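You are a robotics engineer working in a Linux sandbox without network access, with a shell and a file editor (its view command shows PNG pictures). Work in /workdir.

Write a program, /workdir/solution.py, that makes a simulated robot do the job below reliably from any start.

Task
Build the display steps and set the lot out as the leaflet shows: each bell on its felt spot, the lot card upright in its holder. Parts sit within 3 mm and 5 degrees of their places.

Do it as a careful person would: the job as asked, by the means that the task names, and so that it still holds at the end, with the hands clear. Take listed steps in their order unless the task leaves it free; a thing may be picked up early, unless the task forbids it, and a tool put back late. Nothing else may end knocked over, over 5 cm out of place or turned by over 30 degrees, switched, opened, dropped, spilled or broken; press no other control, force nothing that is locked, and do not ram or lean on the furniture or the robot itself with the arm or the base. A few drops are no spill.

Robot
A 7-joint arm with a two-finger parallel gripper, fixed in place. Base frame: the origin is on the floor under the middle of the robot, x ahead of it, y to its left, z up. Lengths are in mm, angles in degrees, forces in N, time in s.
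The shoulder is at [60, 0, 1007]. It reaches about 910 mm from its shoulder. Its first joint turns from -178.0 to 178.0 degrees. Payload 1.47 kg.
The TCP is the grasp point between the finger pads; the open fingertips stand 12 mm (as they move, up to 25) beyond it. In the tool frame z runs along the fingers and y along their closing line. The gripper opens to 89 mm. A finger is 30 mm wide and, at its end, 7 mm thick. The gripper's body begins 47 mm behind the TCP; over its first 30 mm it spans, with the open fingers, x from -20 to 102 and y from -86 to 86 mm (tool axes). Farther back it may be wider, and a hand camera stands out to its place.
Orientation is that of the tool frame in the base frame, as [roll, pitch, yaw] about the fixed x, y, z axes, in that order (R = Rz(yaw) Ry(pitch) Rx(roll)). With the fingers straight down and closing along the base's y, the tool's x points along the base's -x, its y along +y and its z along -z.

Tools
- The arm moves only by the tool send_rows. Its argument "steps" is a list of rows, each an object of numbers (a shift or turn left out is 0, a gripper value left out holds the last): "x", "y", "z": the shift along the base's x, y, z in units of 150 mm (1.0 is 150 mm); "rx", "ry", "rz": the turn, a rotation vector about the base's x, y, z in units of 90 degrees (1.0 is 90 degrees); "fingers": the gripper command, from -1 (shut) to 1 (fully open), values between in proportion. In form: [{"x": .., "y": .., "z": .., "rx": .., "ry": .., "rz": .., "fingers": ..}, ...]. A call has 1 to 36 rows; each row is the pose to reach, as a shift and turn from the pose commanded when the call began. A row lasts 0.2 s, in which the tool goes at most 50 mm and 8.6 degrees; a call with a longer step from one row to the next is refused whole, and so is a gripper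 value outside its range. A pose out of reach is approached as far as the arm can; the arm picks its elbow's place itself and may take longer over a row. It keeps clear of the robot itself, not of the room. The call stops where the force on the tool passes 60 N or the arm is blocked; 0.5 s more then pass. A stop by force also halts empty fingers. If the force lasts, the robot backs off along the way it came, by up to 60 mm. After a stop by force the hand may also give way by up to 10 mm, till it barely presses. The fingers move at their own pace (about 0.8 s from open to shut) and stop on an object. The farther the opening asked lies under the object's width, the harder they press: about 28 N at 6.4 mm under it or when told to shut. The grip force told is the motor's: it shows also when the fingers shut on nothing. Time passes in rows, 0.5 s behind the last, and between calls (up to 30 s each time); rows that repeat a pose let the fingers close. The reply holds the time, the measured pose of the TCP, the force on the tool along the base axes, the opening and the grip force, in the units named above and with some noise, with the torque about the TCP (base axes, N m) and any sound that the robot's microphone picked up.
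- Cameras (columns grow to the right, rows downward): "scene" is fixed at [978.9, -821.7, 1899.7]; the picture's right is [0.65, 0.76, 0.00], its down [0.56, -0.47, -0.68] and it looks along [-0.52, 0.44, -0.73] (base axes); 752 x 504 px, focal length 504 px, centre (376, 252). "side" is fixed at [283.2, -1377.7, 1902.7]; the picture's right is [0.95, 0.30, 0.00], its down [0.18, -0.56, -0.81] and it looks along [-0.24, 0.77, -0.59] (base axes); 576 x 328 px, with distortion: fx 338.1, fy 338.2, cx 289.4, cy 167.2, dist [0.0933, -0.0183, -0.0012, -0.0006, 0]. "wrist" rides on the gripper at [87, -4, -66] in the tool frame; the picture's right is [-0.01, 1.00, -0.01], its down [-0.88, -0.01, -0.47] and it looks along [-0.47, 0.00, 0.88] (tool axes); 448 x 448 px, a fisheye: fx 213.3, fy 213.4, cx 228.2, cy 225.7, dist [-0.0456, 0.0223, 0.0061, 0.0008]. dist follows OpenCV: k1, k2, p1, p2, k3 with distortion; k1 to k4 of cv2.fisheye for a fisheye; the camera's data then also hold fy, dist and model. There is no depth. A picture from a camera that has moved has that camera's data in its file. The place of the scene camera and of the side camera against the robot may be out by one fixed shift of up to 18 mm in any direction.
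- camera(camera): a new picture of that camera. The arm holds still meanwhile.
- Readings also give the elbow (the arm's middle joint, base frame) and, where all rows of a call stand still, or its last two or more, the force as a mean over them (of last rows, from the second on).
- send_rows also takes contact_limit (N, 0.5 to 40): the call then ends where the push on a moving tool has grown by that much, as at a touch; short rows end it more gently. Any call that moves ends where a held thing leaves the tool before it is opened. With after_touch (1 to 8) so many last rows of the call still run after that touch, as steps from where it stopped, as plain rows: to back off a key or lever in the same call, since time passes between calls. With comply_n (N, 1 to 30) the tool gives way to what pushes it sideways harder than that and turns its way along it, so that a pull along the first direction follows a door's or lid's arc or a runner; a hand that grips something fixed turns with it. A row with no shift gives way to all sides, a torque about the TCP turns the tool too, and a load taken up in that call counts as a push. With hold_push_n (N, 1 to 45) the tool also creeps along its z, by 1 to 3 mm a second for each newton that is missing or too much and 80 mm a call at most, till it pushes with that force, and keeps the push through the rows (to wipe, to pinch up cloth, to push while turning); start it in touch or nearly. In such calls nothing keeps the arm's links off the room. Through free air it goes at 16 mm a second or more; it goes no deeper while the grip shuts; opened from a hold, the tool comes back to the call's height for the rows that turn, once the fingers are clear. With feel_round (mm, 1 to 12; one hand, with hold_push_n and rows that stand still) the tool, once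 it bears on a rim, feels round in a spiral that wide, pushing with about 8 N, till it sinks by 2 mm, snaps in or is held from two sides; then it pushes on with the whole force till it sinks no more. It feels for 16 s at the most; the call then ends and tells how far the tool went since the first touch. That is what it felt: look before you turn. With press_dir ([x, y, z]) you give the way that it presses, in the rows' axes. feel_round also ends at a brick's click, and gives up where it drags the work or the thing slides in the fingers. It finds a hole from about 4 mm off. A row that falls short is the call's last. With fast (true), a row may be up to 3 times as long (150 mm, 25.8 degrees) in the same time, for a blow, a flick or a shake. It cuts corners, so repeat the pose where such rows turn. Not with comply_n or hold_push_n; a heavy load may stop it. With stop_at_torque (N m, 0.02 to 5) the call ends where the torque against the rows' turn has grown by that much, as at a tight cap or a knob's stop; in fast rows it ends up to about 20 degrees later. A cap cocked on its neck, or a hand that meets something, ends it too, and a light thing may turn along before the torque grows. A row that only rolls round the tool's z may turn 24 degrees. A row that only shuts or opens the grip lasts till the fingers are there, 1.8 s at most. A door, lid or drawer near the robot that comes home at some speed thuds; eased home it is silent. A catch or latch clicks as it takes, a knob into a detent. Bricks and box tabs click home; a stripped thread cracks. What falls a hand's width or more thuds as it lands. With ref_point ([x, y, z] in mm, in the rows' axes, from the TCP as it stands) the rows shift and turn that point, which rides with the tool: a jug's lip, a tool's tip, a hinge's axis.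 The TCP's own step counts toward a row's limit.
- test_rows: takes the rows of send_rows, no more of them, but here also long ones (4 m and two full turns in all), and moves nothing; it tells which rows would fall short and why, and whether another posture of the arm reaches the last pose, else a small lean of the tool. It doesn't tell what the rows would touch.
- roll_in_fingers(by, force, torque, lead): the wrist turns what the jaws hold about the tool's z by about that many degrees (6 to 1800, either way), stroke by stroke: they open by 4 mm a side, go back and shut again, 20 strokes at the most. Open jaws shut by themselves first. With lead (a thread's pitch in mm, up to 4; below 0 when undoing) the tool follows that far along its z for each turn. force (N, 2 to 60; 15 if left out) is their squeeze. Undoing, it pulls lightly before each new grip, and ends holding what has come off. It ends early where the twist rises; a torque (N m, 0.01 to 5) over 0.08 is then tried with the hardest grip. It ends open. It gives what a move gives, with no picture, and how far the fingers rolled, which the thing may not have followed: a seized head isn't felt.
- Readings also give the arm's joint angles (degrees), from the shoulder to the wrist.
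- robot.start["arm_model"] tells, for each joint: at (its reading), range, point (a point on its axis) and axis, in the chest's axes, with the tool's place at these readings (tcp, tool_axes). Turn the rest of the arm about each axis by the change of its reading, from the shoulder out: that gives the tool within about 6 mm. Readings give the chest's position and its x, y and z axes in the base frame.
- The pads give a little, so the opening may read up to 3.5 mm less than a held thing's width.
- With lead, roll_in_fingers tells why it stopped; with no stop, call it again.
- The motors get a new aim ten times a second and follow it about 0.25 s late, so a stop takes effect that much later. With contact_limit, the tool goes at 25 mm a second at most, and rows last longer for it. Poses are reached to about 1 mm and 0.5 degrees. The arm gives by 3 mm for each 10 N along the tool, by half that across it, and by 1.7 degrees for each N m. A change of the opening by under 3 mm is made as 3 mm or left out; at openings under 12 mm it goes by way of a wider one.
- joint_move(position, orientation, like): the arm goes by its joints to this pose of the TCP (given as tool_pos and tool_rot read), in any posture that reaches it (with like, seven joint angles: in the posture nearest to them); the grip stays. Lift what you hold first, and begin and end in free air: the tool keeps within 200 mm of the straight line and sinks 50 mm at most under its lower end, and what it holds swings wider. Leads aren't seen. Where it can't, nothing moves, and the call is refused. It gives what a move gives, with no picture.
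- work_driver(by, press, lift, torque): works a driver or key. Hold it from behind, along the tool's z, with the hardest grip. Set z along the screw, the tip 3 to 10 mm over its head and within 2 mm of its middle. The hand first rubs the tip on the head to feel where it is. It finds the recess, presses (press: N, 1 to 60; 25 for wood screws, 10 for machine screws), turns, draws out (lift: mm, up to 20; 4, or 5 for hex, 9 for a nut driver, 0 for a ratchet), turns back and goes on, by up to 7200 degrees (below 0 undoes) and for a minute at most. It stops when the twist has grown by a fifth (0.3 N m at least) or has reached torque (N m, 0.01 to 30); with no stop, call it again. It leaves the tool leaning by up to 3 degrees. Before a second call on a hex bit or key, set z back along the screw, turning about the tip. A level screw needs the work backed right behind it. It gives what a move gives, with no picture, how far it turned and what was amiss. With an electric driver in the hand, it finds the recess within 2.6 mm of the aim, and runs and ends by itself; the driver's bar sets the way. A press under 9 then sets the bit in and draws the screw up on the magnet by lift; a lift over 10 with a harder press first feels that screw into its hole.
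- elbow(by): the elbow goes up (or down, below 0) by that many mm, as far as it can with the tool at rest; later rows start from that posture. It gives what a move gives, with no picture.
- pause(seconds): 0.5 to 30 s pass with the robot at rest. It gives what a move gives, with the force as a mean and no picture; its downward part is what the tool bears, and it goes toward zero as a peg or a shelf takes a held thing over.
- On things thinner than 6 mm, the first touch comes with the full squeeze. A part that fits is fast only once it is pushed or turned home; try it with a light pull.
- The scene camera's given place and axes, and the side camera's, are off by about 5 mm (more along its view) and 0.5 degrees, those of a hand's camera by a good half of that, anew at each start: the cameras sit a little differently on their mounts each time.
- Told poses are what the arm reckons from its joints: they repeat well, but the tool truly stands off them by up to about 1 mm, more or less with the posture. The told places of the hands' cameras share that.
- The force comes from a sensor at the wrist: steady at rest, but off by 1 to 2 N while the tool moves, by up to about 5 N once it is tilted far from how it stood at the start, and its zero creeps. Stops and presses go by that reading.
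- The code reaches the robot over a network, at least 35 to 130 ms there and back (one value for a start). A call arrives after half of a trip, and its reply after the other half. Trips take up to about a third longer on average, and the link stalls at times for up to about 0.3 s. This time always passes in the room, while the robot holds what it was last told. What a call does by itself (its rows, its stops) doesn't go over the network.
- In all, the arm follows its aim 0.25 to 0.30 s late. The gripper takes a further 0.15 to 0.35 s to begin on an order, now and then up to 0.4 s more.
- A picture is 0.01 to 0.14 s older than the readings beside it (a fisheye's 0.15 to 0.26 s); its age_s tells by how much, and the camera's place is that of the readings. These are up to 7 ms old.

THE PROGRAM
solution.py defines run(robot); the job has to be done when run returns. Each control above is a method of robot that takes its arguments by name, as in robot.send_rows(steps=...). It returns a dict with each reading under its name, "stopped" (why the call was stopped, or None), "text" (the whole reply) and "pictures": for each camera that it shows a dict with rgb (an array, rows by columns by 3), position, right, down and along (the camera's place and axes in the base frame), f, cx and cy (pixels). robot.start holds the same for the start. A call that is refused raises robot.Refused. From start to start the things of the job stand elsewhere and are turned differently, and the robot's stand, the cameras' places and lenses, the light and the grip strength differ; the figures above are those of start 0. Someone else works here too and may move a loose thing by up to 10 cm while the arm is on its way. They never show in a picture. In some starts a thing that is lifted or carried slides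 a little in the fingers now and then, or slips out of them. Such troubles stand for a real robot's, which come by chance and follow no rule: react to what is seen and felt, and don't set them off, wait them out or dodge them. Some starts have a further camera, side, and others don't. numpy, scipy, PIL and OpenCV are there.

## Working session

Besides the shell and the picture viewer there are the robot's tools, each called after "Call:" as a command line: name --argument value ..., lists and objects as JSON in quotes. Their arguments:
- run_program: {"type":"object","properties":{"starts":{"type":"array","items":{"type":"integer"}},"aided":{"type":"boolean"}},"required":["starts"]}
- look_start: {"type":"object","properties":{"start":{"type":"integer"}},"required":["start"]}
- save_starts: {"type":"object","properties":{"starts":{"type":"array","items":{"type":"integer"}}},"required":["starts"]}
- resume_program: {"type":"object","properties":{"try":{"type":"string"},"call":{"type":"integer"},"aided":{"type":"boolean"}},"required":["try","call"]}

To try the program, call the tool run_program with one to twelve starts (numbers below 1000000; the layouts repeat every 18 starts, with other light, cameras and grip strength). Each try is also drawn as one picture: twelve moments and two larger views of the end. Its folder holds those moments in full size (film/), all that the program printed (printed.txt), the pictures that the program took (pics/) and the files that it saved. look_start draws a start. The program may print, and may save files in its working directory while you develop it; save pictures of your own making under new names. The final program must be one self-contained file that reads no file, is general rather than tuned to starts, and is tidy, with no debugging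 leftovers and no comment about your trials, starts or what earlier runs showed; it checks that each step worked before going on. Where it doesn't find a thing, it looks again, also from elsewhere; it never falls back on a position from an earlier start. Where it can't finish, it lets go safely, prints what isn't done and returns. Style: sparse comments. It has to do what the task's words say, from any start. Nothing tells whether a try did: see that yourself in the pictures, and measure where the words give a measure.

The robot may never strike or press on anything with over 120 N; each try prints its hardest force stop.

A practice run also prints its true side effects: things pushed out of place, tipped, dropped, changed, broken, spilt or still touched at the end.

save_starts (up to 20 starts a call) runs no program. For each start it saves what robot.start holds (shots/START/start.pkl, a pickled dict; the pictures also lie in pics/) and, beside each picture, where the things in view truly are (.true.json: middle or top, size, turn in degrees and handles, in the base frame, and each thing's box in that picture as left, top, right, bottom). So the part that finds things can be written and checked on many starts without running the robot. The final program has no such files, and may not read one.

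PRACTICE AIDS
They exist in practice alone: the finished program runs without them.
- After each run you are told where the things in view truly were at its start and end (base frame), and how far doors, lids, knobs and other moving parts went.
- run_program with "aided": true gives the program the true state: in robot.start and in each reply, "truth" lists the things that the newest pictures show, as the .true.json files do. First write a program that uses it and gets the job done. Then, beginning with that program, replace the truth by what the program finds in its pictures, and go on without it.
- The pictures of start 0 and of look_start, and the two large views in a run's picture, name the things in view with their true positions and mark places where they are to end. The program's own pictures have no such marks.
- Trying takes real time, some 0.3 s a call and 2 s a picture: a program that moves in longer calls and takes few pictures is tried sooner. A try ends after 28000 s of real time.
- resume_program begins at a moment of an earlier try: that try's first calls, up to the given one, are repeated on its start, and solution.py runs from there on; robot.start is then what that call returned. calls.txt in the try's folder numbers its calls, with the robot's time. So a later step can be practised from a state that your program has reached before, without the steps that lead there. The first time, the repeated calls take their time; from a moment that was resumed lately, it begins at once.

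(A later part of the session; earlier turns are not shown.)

```bash
cd /workdir && cat dev/sub.py dev/d.py dev/restore.py dev/rep.py dev/slips.py dev/hops.py; ls dev; ls; ls -d */ | head -100; ls runs 2>/dev/null | head -80
```

```text
def sub(p,*pairs):
    p='/workdir/'+p; s=open(p).read()
    for a,b in pairs:
        assert a in s,(p,a)
        s=s.replace(a,b)
    open(p,'w').write(s)
def between(p,a,b,new):
    p='/workdir/'+p; s=open(p).read(); i=s.index(a); j=s.index(b,i) if b else len(s)
    open(p,'w').write(s[:i]+new+s[j:])
import glob as _g, time
from common import *
_src=''.join(open(f).read() for f in sorted(_g.glob('/workdir/src/[1-8]*.py')))
open('/tmp/core.py','w').write(_src)
exec(compile(_src,'/tmp/core.py','exec'))
IDS=[0,1,2,3,4,5,6,7,8,10,11,13]
def toolpose(r): return Pose(r['tool_pos'],Rotation.from_euler('xyz',r['tool_rot'],degrees=True).as_matrix())
def data(i,run=7):
    d=pickle.load(open(f'/workdir/runs/{run:03d}_start{i}/data.pkl','rb')); m=Pose(); V={}
    for v in d['views']: V.setdefault(v['tag'],[]).append(View(v['pic'],toolpose(v['reply']),v['reply']['grip_width'],m))
    return d['truth'],V,m
def tpose(t,dz=0): return Pose([*t['centre'][:2],(t['foot_top_z'][0]+t['centre'][2]-t['size'][2]/2)/2+dz],turn(Z*t['yaw']))
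def tscale(T): return sum(max(t['size'][:2]) for t in T if t['name'] in('display board','slotted brace'))/424
def overlay(view,things,k=2,others=None,crop=None):
    im=cv2.resize((255*(view.rgb/255)**.75).astype(np.uint8),None,fx=k,fy=k,interpolation=cv2.INTER_CUBIC)
    for t in things:
        p,tg=visible_edges(view,t,things if others is None else others)
        o,s,_=measure_edges(view,p,tg,3)
        for q,g in zip(view.project(p),s*np.exp(-(o/1.2)**2)):
            cv2.circle(im,tuple(np.round(((q+.5)*k-.5)*8).astype(int)),6,(0,255,255) if g>.4 else (255,0,255),-1,cv2.LINE_AA,3)
    if crop:
        c=view.project(things[0].pose(things[0].shape.boxes.reshape(-1,3).mean(0)))*k; w,h=crop
        x=int(np.clip(c[0]-w/2,0,im.shape[1]-w));y=int(np.clip(c[1]-h/2,0,im.shape[0]-h)); im=im[y:y+h,x:x+w]
    return im
def calib(i):
    T,V,m=data(i); f=f'/workdir/out/cal{i}.pkl'
    b,s,mp,mR=pickle.load(open(f,'rb')); m.p,m.R=mp,mR
    return T,V,Thing('board',board_shape(s),Pose(*b)),s
def rdir(run,start): return f'/workdir/runs/{run:03d}_start{start}'
def rv(run,start,n):
    d=pickle.load(open(rdir(run,start)+f'/v{n:03d}.pkl','rb')); s=d['scale']
    v=View(d['pic'],Pose(*d['tool']),d['width'],Pose(*d['mount'])); v.s=s; v.truth=d['truth']; v.white=d['white']; v.call=d['call']; v.n=n
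    v.things=[Thing(nm,leaflet_shape() if nm=='leaflet' else shape_of(nm.split()[-1],s),Pose(p,R)) for nm,p,R,_ in d['things']]
    if v.things: v.board=v.things[0]; v.board.riders=[t for t,x in zip(v.things,d['things']) if x[3]]
    v.part=None
    if d['held']: v.part=v.things[d['held'][0]]; v.held=Pose(*d['held'][1:]); v.part.pose=v.tool@v.held
    return v
def show(v,things=None,k=2,box=None):
    im=overlay(v,[t for t in v.things if t not in v.board.riders] if things is None else things,k,v.things)
    if box: im=im[int(box[1]*k):int(box[3]*k),int(box[0]*k):int(box[2]*k)].copy()
    cv2.putText(im,'v%d'%v.n,(4,16),0,.6,(255,255,0),2); return im
HALF=dict(cheek=59.5,brace=24.6,tread=4.3,knob=22,enamel=31.5,tall=42,board=-3,card=26)
def nviews(run,start): return len(_g.glob(rdir(run,start)+'/v*.pkl'))
def true_of(v,t):
    c=t.pose(Z*HALF[t.kind]*v.s)
    m=[x for x in v.truth or [] if all(w in x['name'] for w in t.name.split())]
    return (min(m,key=lambda x:np.linalg.norm(x['centre']-c)),c) if m else (None,c)

def restore(robot, path):
    d = pickle.load(open(path, 'rb')); robot = _Spy(robot)
    if 'wrist' not in robot.start.get('pictures', {}): robot.start['pictures'] = robot.camera(camera='wrist')['pictures']
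    st = pickle.load(open('/workdir/shots/0/start.pkl', 'rb'))
    r = robot.pause(seconds=0.5)
    for k, x in r.items():
        if k != 'pictures': robot.start[k] = x
    robot.start.setdefault('arm_model', st['arm_model'])
    job = Job(robot); sc = job.scene; s = sc.scale = d['scale']; sc.white = d['white']
    sc.mount.p, sc.mount.R = d['mount']
    sc.things = [Thing(n, leaflet_shape() if n == 'leaflet' else shape_of(n.split()[-1], s), Pose(p, R)) for n, p, R, _ in d['things']]
    sc.board = sc.things[0]; sc.board.riders = [t for t, x in zip(sc.things, d['things']) if x[3]]
    sc.plan = d.get('plan') or [[f'{f} {k}' for f in fs] for k, fs in ROWS]; sc.trays = d.get('trays', {})
    job.steps = job.list_steps()
    for st in job.steps:
        for t in sc.board.riders:
            if t.name.split()[-1] == st.name.split()[-1] and np.linalg.norm(t.pose.p - sc.board.pose(st.seat.p)) < 9: st.part = t
    if d['held']: job.part = sc.things[d['held'][0]]; job.taken = job.held = Pose(*d['held'][1:])
    return job
import sys,glob,re,collections,numpy as np
run=int(sys.argv[1])
for d in sorted(glob.glob(f'/workdir/runs/{run:03d}_start*'),key=lambda d:int(d.split('start')[1])):
    L=open(d+'/log.txt').read().splitlines(); hops=[]; notes=[]; worst=(0,''); low=(9,''); slid=[]
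    for l in L:
        w=l.split()
        if len(w)<3: continue
        vec=[np.array(x.split(),float) for x in re.findall(r'\[([-\d. e]+)\]',l)]
        if w[2]=='pick': hops.append([l.split('pick ')[1].split(' w ')[0].split()[-1][:2],0])
        if w[2]=='touch' and w[3]!='None' and hops: hops[-1][1]+=1
        if w[2]=='touch' and w[3]=='None': notes.append(f'{w[1]} bump{vec[0][2]}')
        if 'SLID' in l and hops and len(hops[-1])==2: hops[-1].append('s')
        if w[2]=='sits3': worst=max(worst,(round(float(np.hypot(*vec[0][:2])),1),' '.join(w[3:5])))
        if w[2]=='confirm' and 'True' in w and 'nickel' not in l: low=min(low,(float(w[w.index('True')+1]),' '.join(w[3:w.index('True')])))
        if w[2] in('PRINT','TEXT','STOPPED','Traceback') and 'are built' not in l: notes.append(' '.join(w[1:2]+w[3:])[:110].replace('Trying again: ',''))
        if w[2].startswith('sits') and 'False' in w: notes.append(' '.join(w[1:]))
    print(d.split('start')[1],'OK' if any('are built' in l for l in L) else 'FAIL',' '.join(''.join(map(str,h)) for h in hops if h[1:]!=[1]),'| worst',*worst,'| low',*low,*['\n     '+n for n in notes[:int(sys.argv[2]) if len(sys.argv)>2 else 8]])
from d import *
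import re,sys
ims=[]
for run in eval(sys.argv[1]):
  for dd in sorted(glob.glob(f'/workdir/runs/{run:03d}_start*')):
    st=int(dd.split('start')[1]); L=open(dd+'/log.txt').read().splitlines(); R={int(l.split()[0]):l for l in open(dd+'/replies.txt')}
    pos=lambda c:np.array(eval(re.search(r'tool_pos: (\[.*?\])',R[c])[1])); tm=lambda c:float(re.search(r'time_s: (\S+)',R[c])[1])
    for l in L:
        w=l.split()
        if w[2:3]==['pick']: name=l.split('pick ')[1].split(' w ')[0]; c0=int(w[1][1:])
        if w[2:3]==['confirm']: n=int(w[3][1:]); m=n if w[4]!='board' else 0 or m
        if 'left the tool' in l:
            c=int(w[1][1:]); v0=rv(run,st,m+1); v=rv(run,st,n+2+(n==m)); p=min([t for t in v0.things if t.name==name],key=lambda t:np.linalg.norm(t.pose.p-v0.tool.p)); t,cc=true_of(v,p)
            print(st,name,'c',c,c-c0,(pos(c)-pos(c0-1)).round(),'%.1fs'%(tm(c)-tm(c0-1)),re.search(r'grip_width: \S+',R[c+1])[0],t and ((t['centre']-cc).round(),t['tilt']),'v',n+3)
            q=v.project(np.array(t['centre'] if t else cc,float)).clip(65,383); ims.append(show(v,[],3,(q[0]//1-65,q[1]//1-65,q[0]//1+65,q[1]//1+65)))
save('a.png',grid(ims,4))
from d import *
import re,sys
def poses(run,st):
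    P={}
    for l in open(rdir(run,st)+'/replies.txt'):
        m=re.search(r'tool_pos: (\[.*?\]) \| tool_rot: (\[.*?\])',l)
        if m: P[int(l.split()[0])]=toolpose(dict(tool_pos=eval(m[1]),tool_rot=eval(m[2])))
    return P
run=int(sys.argv[1]); kind=sys.argv[2]; ims=[]
for st in eval(sys.argv[3]):
    P=poses(run,st); L=open(rdir(run,st)+'/log.txt').read().splitlines(); T=[]
    for l in L:
        w=l.split()
        if w[2:4]==['pick',kind]: T=[]; lean=w[7]
        if w[2:4]==['touch',kind]: T.append(int(w[1][1:]))
        if w[2]=='held' and w[4]==kind: n=int(w[3][1:])
        if w[2]=='sits1' and w[3]==kind: break
    else: continue
    v=rv(run,st,n); ref=P[T[-1]]@v.held; h=dict(card=35,brace=84)[kind]
    F=Pose(ref.p,Grasp('knob',HOLDS['knob'][0],0,1).frame(v.tool).R); ends=(ref.inv@F)([(-h,0,0),(h,0,0)])
    im=np.full((300,400,3),255,np.uint8)
    for k in range(-6,7): cv2.line(im,(200+k*30,0),(200+k*30,300),(220,)*3); cv2.line(im,(0,150+k*60),(400,150+k*60),(220,)*3)
    for k,c in enumerate(T):
        e=(F.inv@P[c]@v.held)(ends); x=200+e[:,0].mean()*30
        cv2.line(im,(int(x-10),int(150-e[0,1]*60)),(int(x+10),int(150-e[1,1]*60)),(0,160,0) if c==T[-1] else (0,0,255) if k==0 else (255,0,0),2,cv2.LINE_AA)
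    cv2.putText(im,f'{st} n={len(T)} lean {lean}',(3,15),0,.5,0,1); ims.append(im)
save('a.png',grid(ims,4))
base0.py
common.py
d.py
debug.py
exp1.py
exp2.py
hops.py
refb.py
refine.py
rep.py
restore.py
slips.py
sub.py
t1.py
t10.py
t11.py
t12.py
t13.py
t14.py
t15.py
t16.py
t17.py
t18.py
t19.py
t2.py
t20.py
t21.py
t22.py
t23.py
t24.py
t3.py
t4.py
t5.py
t6.py
t7.py
t8.py
t9.py
__pycache__
build.sh
dev
out
pics
runs
shots
solution.py
src
start0
__pycache__/
dev/
out/
pics/
runs/
shots/
src/
start0/
002_start1
003_start0
004_start0
005_start0
006_start0
007_start0
007_start1
007_start10
007_start11
007_start13
007_start2
007_start3
007_start4
007_start5
007_start6
007_start7
007_start8
008_start4
009_start0
009_start1
009_start10
009_start13
009_start2
009_start3
009_start7
009_start8
010_start10
011_start10
012_start10
013_start1
013_start11
013_start12
013_start13
013_start14
013_start15
013_start16
013_start17
013_start3
013_start5
013_start6
013_start9
014_start10
015_start10
```

View /workdir/start0/pics/000_scene.png

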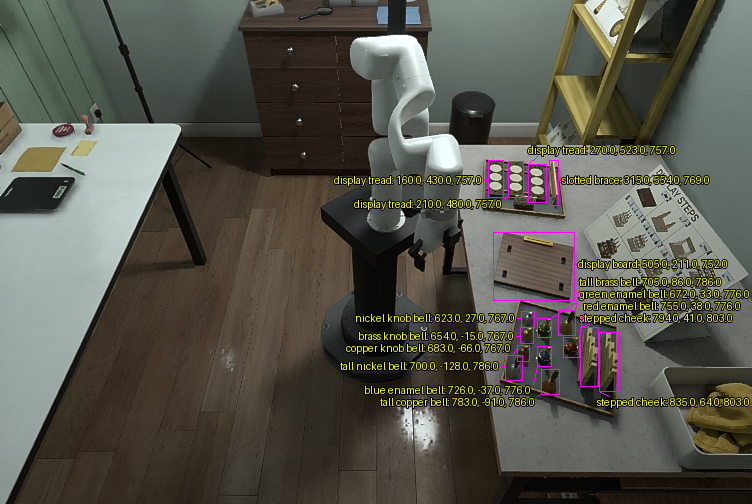

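```bash
cd /workdir/dev && python3 rep.py 13 4; python3 rep.py 9 3; cat exp1.py exp2.py; cat ../runs/015_start10/printed.txt | head -60
```

```text
1 OK ch24s br2s tr1s tr1s ta2 en3s | worst 1.6 nickel tall | low 0.61 v120 board 
     c253 bump6.1 
     c663 the card is not where it was 
     c679 there is no way to grip the card
3 OK ch4 en1s en1s kn2 kn2s | worst 1.4 copper knob | low 0.67 v128 card
5 OK br8 ca5 | worst 1.4 green enamel | low 0.59 v138 brass tall
6 OK br2 en0 en2s en3 kn2s | worst 1.6 nickel tall | low 0.61 v143 brass tall 
     c194 bump6.2 
     c393 stopped in row 5: the held thing left the tool; the commanded pose is now the measured one 
     c393 heard: thud 
     c393 the arm was stopped on its way
9 FAIL br2s tr0 ta0 en1s en1s ca0 | worst 0  | low 0.61 v160 card 
     c159 bump7.1 
     c164 stopped in row 4: the held thing left the tool; the commanded pose is now the measured one 
     c164 the arm was stopped on its way 
     c255 bump6.6
11 OK ch1s br2s tr1s ta2s ca0 | worst 1.6 copper tall | low 0.67 v140 brass tall 
     c569 stopped in row 4: the held thing left the tool; the commanded pose is now the measured one 
     c569 the arm was stopped on its way
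12 FAIL ta2 en1s en3s kn1s ca26 | worst 1.3 green enamel | low 0.55 v146 copper tall 
     c673 the card did not go in 
     c709 sits3 card False 0.65 [ 1.1 -0.6 0. ] 5.81 
     c709 there is no way to grip the card 
     c713 a move was refused (it found no way there; nothing moved)
13 OK tr1s tr1s en2s en1s kn1s ca26 | worst 1.4 blue enamel | low 0.59 v130 card 
     c347 the blue enamel is not where it was 
     c681 the card did not go in
14 FAIL ch3 br2 tr1s en1s en2 kn3s kn0 | worst 0  | low 0.67 v20 cheek 
     c168 bump6.1 
     c544 stopped in row 4: the held thing left the tool; the commanded pose is now the measured one 
     c544 heard: thud 
     c544 the arm was stopped on its way
15 OK ch1s ch2 en2s | worst 1.4 copper tall | low 0.62 v134 copper knob
16 OK ta2 en3s en2s kn3s ca20 | worst 1.9 blue enamel | low 0.53 v22 cheek
17 OK br0 br7 tr1s tr1s ta2 en3s en2s kn1s kn3s | worst 1.9 red enamel | low 0.61 v13 cheek 
     c126 stopped in row 3: the held thing left the tool; the commanded pose is now the measured one 
     c126 the arm was stopped on its way
0 FAIL Tr0 Tr0 Tr0 Tr0 Tr0 Tr0 Fa0 Tr0 Tr0 Tr0 Tr0 Fa0 Tr0 Tr0 | worst 0  | low 0.66 v123 green enamel
1 FAIL Tr0 Tr0 Tr0 Tr0 Tr0 Tr0 Tr0 Tr0 Tr0 Tr0 Tr0 Tr0 Tr0 Tr0 Tr0 | worst 0  | low 0.63 v87 board
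2 FAIL Tr0 Tr0 Tr0 Tr0 Tr0 Tr0 Tr0 Tr0 Tr0 Tr0 Tr0 Tr0 Tr0 Fa0 Tr0 Tr0 Tr0 | worst 0  | low 0.71 v148 board
3 FAIL Tr0 Tr0 Tr0 Tr0 Tr0 Tr0 Tr0 Tr0 Tr0 Tr0 Tr0 Tr0 Tr0 Tr0 Tr0 | worst 0  | low 0.73 v84 board
7 FAIL Tr0 Tr0 Tr0 Tr0 Tr0 Tr0 Tr0 Tr0 Tr0 Tr0 Tr0 Tr0 Fa0 Tr0 Fa0 Tr0 Tr0 Tr0 | worst 0  | low 0.48 v115 brass knob
8 FAIL Tr0 Tr0 Tr0 Fa0 Tr0 Tr0 Tr0 Tr0 Tr0 Tr0 Tr0 Tr0 Tr0 Tr0 Tr0 Tr0 Tr0 | worst 0  | low 0.58 v151 card
10 FAIL Tr0 Tr0 Tr0 Tr0 | worst 0  | low 0.64 v39 board
13 FAIL Tr0 Tr0 Tr0 Tr0 Tr0 Tr0 Tr0 Tr0 Tr0 Tr0 Tr0 Tr0 Tr0 Tr0 Tr0 | worst 0  | low 0.65 v84 board

def run(robot):
    job = restore(robot, '/workdir/runs/010_start10/v134.pkl'); sc, arm = job.scene, job.arm; s = sc.scale
    card = job.part; job.part = None; seat = sc.board.pose @ job.steps[-1].seat; home = arm.pose; rim = seat + Z * 10 * s
    def tilt():
        v = sc.look(); sc.confirm(sc.board, [v]); st = sc.board.pose @ job.steps[-1].seat; out = []
        for t in (-6, -3, 0, 3, 6):
            f = st + Z * 5; card.pose = f @ Pose(R=turn(X * t)) @ f.inv @ st
            q = fit(card, [v], (1, .2, 0, 5, 0, .2), sc.things, (3, 2, 2), f); e = st.inv @ card.pose
            out.append((round(q, 2), turn_of(e.R)[0].round(1), e.p[1].round(1)))
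        return 'v%d %s' % (v.n, np.array(max(out)))
    for w, delta, press in ((3.3, 0, 1), (3.3, .8, 0), (3.3, -.8, -1), (3.3, 0, -1), (4.2, 0, 1), (4.2, .8, 0), (4.2, -.8, -1), (4.2, 0, -1), (5.2, 0, 1), (5.2, .8, 0), (5.2, -.8, -1), (5.2, 0, -1)):
        goal = home + seat.R @ Y * delta
        arm.move(goal + Z * 2); arm.move(goal + Z * -press)
        arm.rest(); f2 = np.array(arm.reply['mean force']) @ seat.R; e = (arm.pose.p - goal.p) @ seat.R
        t0 = arm.reply['time_s']; arm.grip(w); t1 = arm.reply['time_s'] - t0; arm.rest(); got = arm.width
        arm.grip(16); arm.move(home + Z * 45, step=10); a = tilt()
        print(w, got, round(t1, 1), delta, press, f2, e, a)
        arm.move(home, step=5); arm.grip(0)

def run(robot):
    job = restore(robot, PKL); sc, arm = job.scene, job.arm; s = sc.scale
    part = job.part; home = arm.pose; F = Grasp('knob', HOLDS['knob'][0], 0, 1).frame(home); depth = JOINTS[part.kind][0] * s
    for press, a, b, yaw in TRIALS:
        arm.move(arm.aim + Z * (depth + 8), step=6)
        aim = F @ Pose((a, b, 0), turn(Z * yaw)) @ F.inv @ home
        arm.move(aim + Z * (depth + 5)); out = []
        for k in (0, 1, -1, 2, -2, 3, -3, 4, -4):
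            at = aim + F.R @ Y * k * 0.7
            if k: arm.move(at + Z * (h - press), step=1)
            f = np.array(arm.reply['contact_force']) @ F.R
            arm.move(at + Z * -6, step=2.5, contact_limit=4); h = arm.pose.p[2] - aim.p[2]
            out.append('%.1f/%.0f,%.0f/%.1f' % ((F.inv(arm.pose.p) - F.inv(home.p))[1], f[1], f[2], h))
            if h < 4: break
        b0 = sc.board.pose; v = sc.look(); part.pose = v.tool @ job.held; sc.confirm(sc.board, [v]); mv = sc.board.pose.p - b0.p
        print(press, a, b, yaw, mv.round(1)[:2], *out)
0.5 0 1.3 0 [-0.1  0. ] 1.1/-0,-0/9.7 2.0/-1,2/9.7 0.5/-0,0/-0.2
0.5 0 -1.3 0 [ 0.3 -0.2] -1.8/-0,0/9.5 0.1/-1,2/9.3 -1.1/2,0/6.0 -0.2/1,-0/-0.2
0.5 0.3 2 0 [-0.   0.3] 1.3/-0,-0/9.8 2.3/-0,-0/9.5 1.4/1,2/9.7 3.5/-1,2/9.8 0.4/1,2/9.4 4.7/-1,2/9.6 -0.4/-0,-0/-0.2
0.5 0 -1 -0.5 [ 0.1 -0.3] -1.2/-0,-0/9.5 0.2/-0,1/9.2 -2.6/2,3/9.7 1.0/-1,0/0.1
0.5 0 1 0.5 [-0.2 -0.1] 0.8/-0,-0/9.7 1.9/-1,-0/9.5 -0.4/0,0/9.3 1.1/-3,2/9.5 0.7/-2,3/9.2 1.4/-5,2/9.0 0.8/-3,3/8.9 1.0/-5,-0/8.7 -0.9/1,0/8.6
0.5 2.5 0 0 [0.  0.4] -0.3/-0,-0/10.0 0.5/-0,-0/8.8 -0.2/-0,0/8.7 0.5/-1,2/8.9 -0.5/2,2/8.8 1.2/-2,2/8.9 -0.9/2,0/8.7 1.3/-2,2/8.4 -0.8/1,2/9.0
0.5 0 0 0 [0.1 0. ] -1.2/-0,-0/10.1 0.5/-1,0/8.7 -0.0/-0,0/8.7 1.0/-1,1/8.5 -1.1/0,2/8.8 1.3/-2,2/8.6 -1.1/2,1/8.4 1.6/-2,2/8.3 -1.3/2,2/8.5
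1.0 0 1.3 0 [ 0.1 -0.4] 0.5/-1,0/8.2 1.0/-2,2/8.2 1.1/-1,2/8.3 1.3/-3,2/8.2 1.0/-3,3/8.3 1.4/-5,2/7.8 1.0/-3,2/8.0 1.3/-6,2/8.2 -0.6/1,2/8.0
1.0 0 -1.3 0 [-0.1  0.2] -2.0/-1,-1/10.7 -0.6/-1,2/10.6 -2.3/-0,2/10.9 0.1/-1,2/10.5 -2.3/1,2/11.0 0.5/-2,2/10.0 -1.1/4,2/9.4 -0.2/1,1/7.9 -1.0/6,3/8.0
1.0 0.3 2 0 [0.  0.2] 1.4/-0,-0/10.6 2.8/-1,2/10.5 1.4/0,3/10.8 3.4/-2,2/10.7 -0.4/1,3/10.2 4.9/-2,2/10.8 -0.2/1,3/10.7 4.7/-2,2/10.8 -0.4/1,2/10.1
1.0 0 -1 -0.5 [0.  0.1] -1.5/-0,0/10.8 0.1/-1,2/8.0 -0.7/1,3/7.9 -0.4/1,3/8.0 -1.3/3,2/8.1 -0.4/0,2/8.0 -1.1/3,3/7.9 -0.4/1,3/8.2 -0.8/4,3/7.9
1.0 0 1 0.5 [ 0.1 -0. ] -1.1/-0,-1/10.7 0.8/-2,0/9.8 0.4/-1,0/7.9 0.7/-4,0/8.2 1.0/-3,1/7.7 1.2/-5,2/7.9 0.5/-3,2/7.9 1.3/-6,2/7.9 -0.8/2,2/7.5
1.0 2.5 0 0 [ 0.3 -0.1] -0.6/-1,-0/10.7 0.3/-0,-0/7.6 -0.2/0,3/7.8 0.8/-2,2/7.8 -0.7/1,2/7.7 1.3/-2,2/7.8 -0.9/1,2/7.8 0.8/-1,2/7.8 -0.7/2,2/7.6
1.0 0 0 0 [-0.2  0.1] -0.8/-0,0/11.5 0.4/-0,-0/7.4 -0.4/1,2/7.4 0.7/-2,3/7.5 -0.6/1,3/7.4 1.0/-2,2/7.2 -0.5/1,3/7.3 1.1/-2,3/7.0 -1.1/1,2/7.1
```

```bash
cd /workdir/runs && grep -h SLID 013_start*/log.txt | grep -E "tread|brace|cheek" | awk '{$1="";print}' | cut -c1-100 | head -40; for s in 12 13 16; do echo == $s; grep -E "card" 013_start$s/log.txt | cut -c1-110 | head -12; done; cat ../dev/common.py
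```

```text
 c58 held v16 cheek 0.49 [-0.3 -0. -5.2] [ 0. -0.6 -0.6] w 54.10 lag [-0.54 0.11] SLID
 c62 held v17 cheek 0.55 [-0.6 -0.3 -4.4] [ 0. -0.7 -0.7] w 54.10 lag [-0.23 -0.24] SLID
 c67 held v18 cheek 0.58 [ 0.6 0.5 -9.2] [ 0. -0.1 -0.8] w 54.10 lag [-0.44 -0.38] SLID
 c78 held v19 cheek 0.59 [ 0.9 0.6 -8.8] [ 0.1 -0.4 -1. ] w 53.70 lag [-0.19 -0.42] SLID
 c89 held v20 cheek 0.62 [ 0.8 0.8 -9.4] [ 0.1 -0.5 -0.9] w 53.70 lag [-0.65 0.21] SLID
 c100 held v21 cheek 0.67 [ 0.2 0.4 -7.5] [ 0. -0.6 -0.7] w 53.70 lag [-0.03 0.1 ] SLID
 c111 held v22 cheek 0.70 [ 0.2 0.4 -7.9] [ 0. -0.8 -0.7] w 53.70 lag [-0.18 0.46] SLID
 c122 held v23 cheek 0.69 [ 0.2 0.3 -7.4] [ 0. -0.8 -0.7] w 53.70 lag [-0.23 0.5 ] SLID
 c133 held v24 cheek 0.71 [ 0.1 0.3 -7.6] [ 0. -0.9 -0.6] w 53.70 lag [-0.02 -0.49] SLID
 c144 held v25 cheek 0.72 [ 0.1 0.2 -7.1] [ 0. -0.9 -0.6] w 53.70 lag [-0.56 -0.71] SLID
 c151 held v26 cheek 0.76 [ 0. 0.1 -7. ] [ 0. -1.2 -0.6] w 53.70 lag [-0.2 -0.3] SLID
 c224 held v44 brace 0.79 [ 0.3 -0.2 4.4] [ 0. 2.9 -0. ] w 5.40 lag [-0.22 -0.33] SLID
 c263 held v52 tread 0.87 [-0.4 0.1 -2.8] [ 0. -0.2 0. ] w 49.30 lag [ 0.23 -0.15] SLID
 c267 held v53 tread 0.86 [-0.4 -0.5 -2.6] [-0. -0.1 0. ] w 49.30 lag [ 0.12 -0.18] SLID
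 c271 held v54 tread 0.83 [-0.7 -0.3 -2.8] [-0. -0.2 0. ] w 49.30 lag [0. 0.] SLID
 c331 held v66 tread 0.91 [-0.1 -0.2 -4. ] [ 0. -0.1 -0.2] w 49.30 lag [-0.11 -0.48] SLID
 c335 held v67 tread 0.91 [-0.5 -0.1 -3.9] [ 0. -0. -0.2] w 49.30 lag [-0.57 -0.28] SLID
 c339 held v68 tread 0.85 [-0.1 0.1 -3.8] [ 0. -0. -0.2] w 49.30 lag [0.1 0.1] SLID
 c90 held v23 cheek 0.76 [-0. -0.2 -3.3] [-0. 0. -0.1] w 55.60 lag [ 0.06 -0.05] SLID
 c94 held v24 cheek 0.80 [-0. -0.5 -3.1] [-0. -0. -0.] w 55.60 lag [-0.08 0.15] SLID
 c98 held v25 cheek 0.83 [-0.1 -0.2 -2.6] [-0. -0.3 -0. ] w 55.60 lag [0.1 0.1] SLID
 c140 held v35 brace 0.87 [-1.4 -0. -0.5] [-0. -3. 0.1] w 6.00 lag [-0.84 0.15] SLID
 c144 held v36 brace 0.88 [-1.2 -0. -0.4] [-0. -3. 0.] w 6.00 lag [-0.68 0.24] SLID
 c170 held v41 tread 0.94 [-0. 0. -4.5] [-0. -0.3 0. ] w 51.60 lag [-0.26 0.04] SLID
 c174 held v42 tread 0.88 [-0.5 0. -4. ] [-0. -0.2 -0.1] w 51.60 lag [0.19 0.3 ] SLID
 c178 held v43 tread 0.90 [-0.4 0. -4. ] [-0. -0. -0.] w 51.60 lag [0.1 0. ] SLID
 c198 held v47 tread 0.85 [ 0.6 0.2 -5.5] [-0. -0.3 -0. ] w 51.10 lag [-0.77 0.6 ] SLID
 c202 held v48 tread 0.89 [ 0.7 0.1 -5.2] [-0. -0.3 -0. ] w 51.10 lag [-0.01 0.11] SLID
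 c206 held v49 tread 0.87 [ 0.7 0. -5.4] [-0. -0.4 0. ] w 51.10 lag [0. 0.] SLID
 c232 held v54 tread 0.88 [-0.2 0.3 -4.9] [ 0. -0.2 0. ] w 51.10 lag [0.08 0.19] SLID
 c236 held v55 tread 0.88 [ 0.2 -0.1 -4.9] [-0. -0.1 0. ] w 51.10 lag [ 0.07 -0.13] SLID
 c240 held v56 tread 0.86 [-0. -0.3 -4.7] [-0. -0.2 -0. ] w 51.10 lag [ 0. -0.1] SLID
 c246 held v56 tread 0.94 [-0.1 -0. -5.4] [-0. -0.4 -0.1] w 50.80 lag [ 0.45 -0.09] SLID
 c250 held v57 tread 0.92 [-0.1 0.1 -5.3] [ 0. -0.3 0. ] w 50.80 lag [-0.02 -0.54] SLID
 c254 held v58 tread 0.90 [ 0.1 0.2 -5. ] [ 0. -0.4 0. ] w 50.80 lag [ 0.1 -0.1] SLID
 c59 held v16 cheek 0.87 [ 0.2 0. -3.3] [-0. 3.4 -0.1] w 11.10 lag [0.59 0.07] SLID
 c63 held v17 cheek 0.89 [ 0.5 -0.1 -3.4] [-0. 3.5 -0.1] w 11.10 lag [-0.01 -0.21] SLID
 c67 held v18 cheek 0.88 [ 0.6 0. -3. ] [-0. 3.1 -0.2] w 11.10 lag [0. 0.] SLID
 c245 held v55 tread 0.94 [ 0. 0.3 -4.4] [ 0. -0.2 -0.1] w 49.30 lag [-0.05 -0.11] SLID
 c249 held v56 tread 0.91 [ 0. 0.1 -4.4] [ 0. -0.2 -0. ] w 49.30 lag [ 0.2 -0.2] SLID
== 12
 689.1 c557 spot v126 card card 0.72 [324. 357. 754.]
 696.2 c562   confirm v127 card True 0.73 [-0.02  0.11 -0.  ] -0.08
 698.8 c565   confirm v128 card True 0.68 [0.   0.18 0.  ] -0.45
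 704.4 c570 pick card w 0.18 lean 25 side 0 [-0.5  0.1 -0.2]
 712.3 c576   held v130 card 0.43 [ 0. -0.  0.] [ 0.  0. -0.] w 2.10 lag [ 0.09 -0.03] 
 718.0 c580   held v131 card 0.56 [0.  0.3 0. ] [ 0.   0.  -0.1] w 2.10 lag [ 4.15 -1.14] 
 720.5 c582 touch card [ 5.5  1.9 29.9] 
 722.6 c585   held v132 card 0.72 [-0.   0.1 -0. ] [ 0. -0. -0.] w 2.10 lag [1.3  0.94] 
 725.0 c587 touch card [ 0.5 -0.2 27.2] 
 727.4 c590 touch card [ 2.2  2.2 26.8] 
 730.0 c593 touch card [ 0.8 -0.4 26.9] 
 731.9 c596   held v133 card 0.48 [-0.   0.7 -0. ] [ 0.  -0.  -0.1] w 2.10 lag [0.27 0.61] 
== 13
 685.6 c566 spot v129 card card 0.82 [422. 452. 751.]
 690.9 c570   confirm v130 card True 0.59 [ 0.06 -0.21 -0.  ] -0.08
 693.4 c573   confirm v131 card True 0.66 [-0.3   0.47  0.  ] -0.49
 698.7 c578 pick card w 0.04 lean 25 side 0 [0.3 0.3 0.9]
 706.0 c584   held v133 card 0.83 [ 0.  -0.3  0. ] [0. 0. 0.] w 2.00 lag [0.06 1.11] 
 712.5 c588   held v134 card 0.78 [ 0.  -0.4 -0. ] [-0.  -0.   0.1] w 2.00 lag [0.13 0.11] 
 715.5 c590 touch card [-0.1  0.  14.7] 
 717.5 c593   held v135 card 0.78 [ 0.  -0.3 -0. ] [ 0. -0.  0.] w 2.00 lag [0.1  0.02] 
 720.5 c595 touch card [-0.1  0.1 15.5] 
 723.9 c598 touch card [ 0.6  0.6 15.6] 
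 727.2 c601 touch card [ 0.  -0.9 15.5] 
 729.2 c604   held v136 card 0.81 [-0.  -0.3 -0. ] [ 0.  -0.   0.1] w 2.00 lag [-0.55 -0.11] 
== 16
 726.8 c599 spot v138 card card 0.65 [313. 443. 753.]
 734.4 c604   confirm v139 card True 0.78 [-1.01 -1.02 -0.  ] -1.66
 737.0 c607   confirm v140 card True 0.76 [ 0.09  0.29 -0.01] 0.57
 742.5 c612 pick card w 0.15 lean 30 side 0 [0.4 0.1 0.1]
 749.6 c618   held v142 card 0.78 [ 0.  -0.1 -0. ] [-0. -0.  0.] w 2.00 lag [-0.15  0.09] 
 756.0 c622   held v143 card 0.75 [-0.  -0.3 -0. ] [-0.  -0.   0.1] w 2.00 lag [-0.73  0.42] 
 759.0 c624 touch card [ 0.6  0.9 15.3] 
 761.0 c627   held v144 card 0.77 [-0.  -0.5 -0. ] [-0.  -0.   0.1] w 2.00 lag [-0.72 -1.16] 
 764.0 c629 touch card [-0.3 -0.2 15. ] 
 767.7 c632 touch card [-0.4 -0.1 15.2] 
 771.1 c635 touch card [-0.  -0.3 15. ] 
 773.2 c638   held v145 card 0.72 [ 0.  -0.9 -0. ] [-0.  -0.   0.2] w 2.00 lag [-0.12 -0.06] 
import numpy as np, cv2, json, pickle, glob, os
def load_start(i): return pickle.load(open(f'/workdir/shots/{i}/start.pkl','rb'))
def truth(i):
    out=[]
    for c in ('scene','side','wrist'):
        p=f'/workdir/shots/{i}/pics/000_{c}.true.json'
        if os.path.exists(p):
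            for t in json.load(open(p))['things']:
                if not any(o['name']==t['name'] and o['centre']==t['centre'] for o in out): out.append(t)
    return out
def loadpic(p):
    d=json.load(open(p.replace('.png','.json')))
    for k in ('position','right','down','along','dist'):
        if k in d: d[k]=np.array(d[k],float)
    d['rgb']=cv2.imread(p)[:,:,::-1].copy()
    return d
def project(pic,P):
    P=np.asarray(P,float); d=P-pic['position']
    x,y,z=d@pic['right'],d@pic['down'],d@pic['along']
    m=pic.get('model')
    if m=='fisheye':
        r=np.hypot(x,y)+1e-9; th=np.arctan2(r,z); k=pic['dist']; t2=th*th
        td=th*(1+t2*(k[0]+t2*(k[1]+t2*(k[2]+t2*k[3])))); a,b=x/r*td,y/r*td
    else:
        a,b=x/z,y/z
        if m=='radial':
            k=pic['dist']; r2=a*a+b*b; g=1+r2*(k[0]+r2*(k[1]+r2*k[4]))
            a,b=a*g+2*k[2]*a*b+k[3]*(r2+2*a*a), b*g+k[2]*(r2+2*b*b)+2*k[3]*a*b
    return np.stack([pic['cx']+pic['f']*a,pic['cy']+pic.get('fy',pic['f'])*b],-1)
def rect(pic,o,u,v,w,h,s=1.0):
    a,b=np.meshgrid((np.arange(int(w*s))+.5)/s-w/2,(np.arange(int(h*s))+.5)/s-h/2)
    P=np.array(o,float)+a[...,None]*np.array(u,float)+b[...,None]*np.array(v,float)
    q=project(pic,P).astype(np.float32)
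    return cv2.remap(pic['rgb'],q[...,0],q[...,1],cv2.INTER_CUBIC)
def save(n,im): cv2.imwrite('/workdir/out/'+n,im[:,:,::-1] if im.ndim==3 else im)
def grid(ims,c):
    ims=list(ims)
    while len(ims)%c: ims.append(np.zeros_like(ims[0]))
    return np.vstack([np.hstack(ims[i:i+c]) for i in range(0,len(ims),c)])
def ray(pic,uv):
    uv=np.asarray(uv,float)
    a=(uv[...,0]-pic['cx'])/pic['f']; b=(uv[...,1]-pic['cy'])/pic.get('fy',pic['f'])
    if pic.get('model')=='fisheye':
        td=np.hypot(a,b)+1e-12; th=td.copy(); k=pic['dist']
        for _ in range(12):
            t2=th*th; th=td/(1+t2*(k[0]+t2*(k[1]+t2*(k[2]+t2*k[3]))))
        x,y,z=a/td*np.sin(th),b/td*np.sin(th),np.cos(th)
    else: x,y,z=a,b,np.ones_like(a)
    d=x[...,None]*pic['right']+y[...,None]*pic['down']+z[...,None]*pic['along']
    return d/np.linalg.norm(d,axis=-1,keepdims=True)
def onz(pic,uv,z):
    d=ray(pic,uv); return pic['position']+d*((z-pic['position'][2])/d[...,2])[...,None]
def tri(obs):
    A=np.zeros((3,3));b=np.zeros(3)
    for pic,uv in obs:
        d=ray(pic,uv);M=np.eye(3)-np.outer(d,d);A+=M;b+=M@pic['position']
    return np.linalg.solve(A,b)
np.set_printoptions(precision=2,suppress=True,linewidth=160)
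def gridded(pic,o,u,v,x0,x1,y0,y1,s=5,step=10,gain=1.4):
    u=np.array(u,float);v=np.array(v,float)
    im=rect(pic,np.array(o,float)+u*(x0+x1)/2+v*(y0+y1)/2,u,-v,x1-x0,y1-y0,s)
    im=np.clip(255*(im/255.)**(1/gain),0,255).astype(np.uint8); g=im.copy()
    for x in range(-(-x0//step)*step,x1+1,step):
        X=int((x-x0)*s); cv2.line(g,(X,0),(X,g.shape[0]),(0,255,255),1)
    for y in range(-(-y0//step)*step,y1+1,step):
        Y=int((y1-y)*s); cv2.line(g,(0,Y),(g.shape[1],Y),(0,255,255),1)
    im=cv2.addWeighted(im,.8,g,.2,0)
    for x in range(-(-x0//step)*step,x1+1,step): cv2.putText(im,str(x),(int((x-x0)*s)-8,10),0,.33,(255,255,0),1)
    for y in range(-(-y0//step)*step,y1+1,step): cv2.putText(im,str(y),(0,int((y1-y)*s)+3),0,.33,(255,255,0),1)
    return im
def axes(yaw,s=1):
    c,n=np.cos(np.radians(yaw)),np.sin(np.radians(yaw)); return s*np.array([c,n,0]),s*np.array([-n,c,0]),s*np.array([0,0,1.])
def stack(ims,ax=0):
    m=max(i.shape[1-ax] for i in ims)
    return np.concatenate([np.pad(i,((0,0),(0,m-i.shape[1]),(0,0)) if ax==0 else ((0,m-i.shape[0]),(0,0),(0,0))) for i in ims],ax)
def runpics(r,cam='wrist'):
    return [loadpic(f) for f in sorted(glob.glob(f'/workdir/runs/{r:03d}_*/pics/*{cam}.png'),key=lambda f:int(os.path.basename(f).split('_')[0]))]
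```

```bash
cd /workdir/dev && python3 slips.py "[13]"; grep -h "left the tool" ../runs/0{08,09,10}_start*/log.txt | head; grep -h "bump\|touch None" ../runs/013_start*/log.txt | head -20; grep -h "sits1 tread" ../runs/013_start*/log.txt | awk '{$1=$2=$3=$4=$5="";print}' | tr '\n' ';' | tr -s ' '
```

```text
11 card c 569 1 [ 0. -0. 40.] 1.6s grip_width: 0.0 None v 130
14 copper knob c 544 3 [ -1.  -0. 199.] 4.1s grip_width: 0.0 (array([ 50.,   1., -11.]), 104) v 123
17 brace c 126 2 [ -0.  -0. 101.] 3.1s grip_width: 0.0 (array([ 1., -1., -0.]), 0) v 34
6 red enamel c 393 3 [ -1.   0. 222.] 4.4s grip_width: 0.0 (array([1., 1., 1.]), 0) v 91
9 tread c 164 1 [-1. -0. 39.] 1.5s grip_width: 0.0 (array([3., 3., 1.]), 0) v 42
9 brass tall c 355 2 [ 0.  0. 46.] 2.3s grip_width: 0.0 (array([-1., -2.,  1.]), 0) v 83
9 card c 623 8 [ 165. -297.   84.] 12.8s grip_width: 0.0 None v 143
 330.7 c253 touch None [0.4 0.2 6.1] 
 235.7 c168 touch None [0.2 0.8 6.1] 
 271.8 c194 touch None [0.1 0.2 6.2] 
 236.7 c159 touch None [0.5 0.  7.1] 
 349.6 c255 touch None [0.3 0.6 6.6] 
 0.72 [-0.4 -0.4 0. ] 0.00; 0.77 [ 0.2 -0.1 0. ] 0.00; 0.79 [ 0.1 0.3 -0. ] 0.00; 0.77 [ 0. -0.1 0. ] 0.00; 0.74 [ 0.3 0.3 -0. ] 0.00; 0.73 [ 0.3 -0. -0. ] 0.00; 0.76 [-0.2 0.3 0. ] 0.00; 0.74 [-0.1 -0.3 0. ] 0.00; 0.71 [0. 0. 0.1] 0.00; 0.79 [0.4 0.3 0. ] 0.00; 0.76 [-0. 0. 0.] 0.00; 0.74 [-0.1 -0.1 0. ] 0.00; 0.77 [-0.1 0. 0. ] 0.00; 0.77 [ 0.2 -0.2 0. ] 0.00; 0.75 [ 0.1 -0.1 0. ] 0.00; 0.82 [-0.2 -0.1 0. ] 0.00; 0.89 [ 0.2 -0.1 0. ] 0.00; 0.87 [-0.1 0. 0. ] 0.00; 0.68 [ 0.2 -0. 0. ] 0.00; 0.73 [0.1 0.2 0. ] 0.00; 0.68 [-0.1 -0.1 0. ] 0.00; 0.78 [ 0.2 0.1 -0. ] 0.00; 0.80 [ 0. -0.2 0. ] 0.00; 0.81 [-0.4 0. 0.1] 0.00; 0.83 [-0.1 0.2 0. ] 0.00; 0.83 [ 0.1 -0.1 0. ] 0.00; 0.84 [0.1 0.3 0. ] 0.00; 0.75 [-0.1 -0.4 0.1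] 0.00; 0.76 [-0.1 0.2 0. ] 0.00; 0.72 [0.3 0.1 0. ] 0.00; 0.82 [-0. 0.2 0.1] 0.00; 0.89 [ 0.3 -0.3 0.1] 0.00; 0.88 [0.1 0.2 0. ] 0.00; 0.89 [ 0.6 -0. 0. ] 0.00; 0.87 [ 0.5 0. -0. ] 0.00; 0.87 [ 0.5 -0.1 0. ] 0.00;
```

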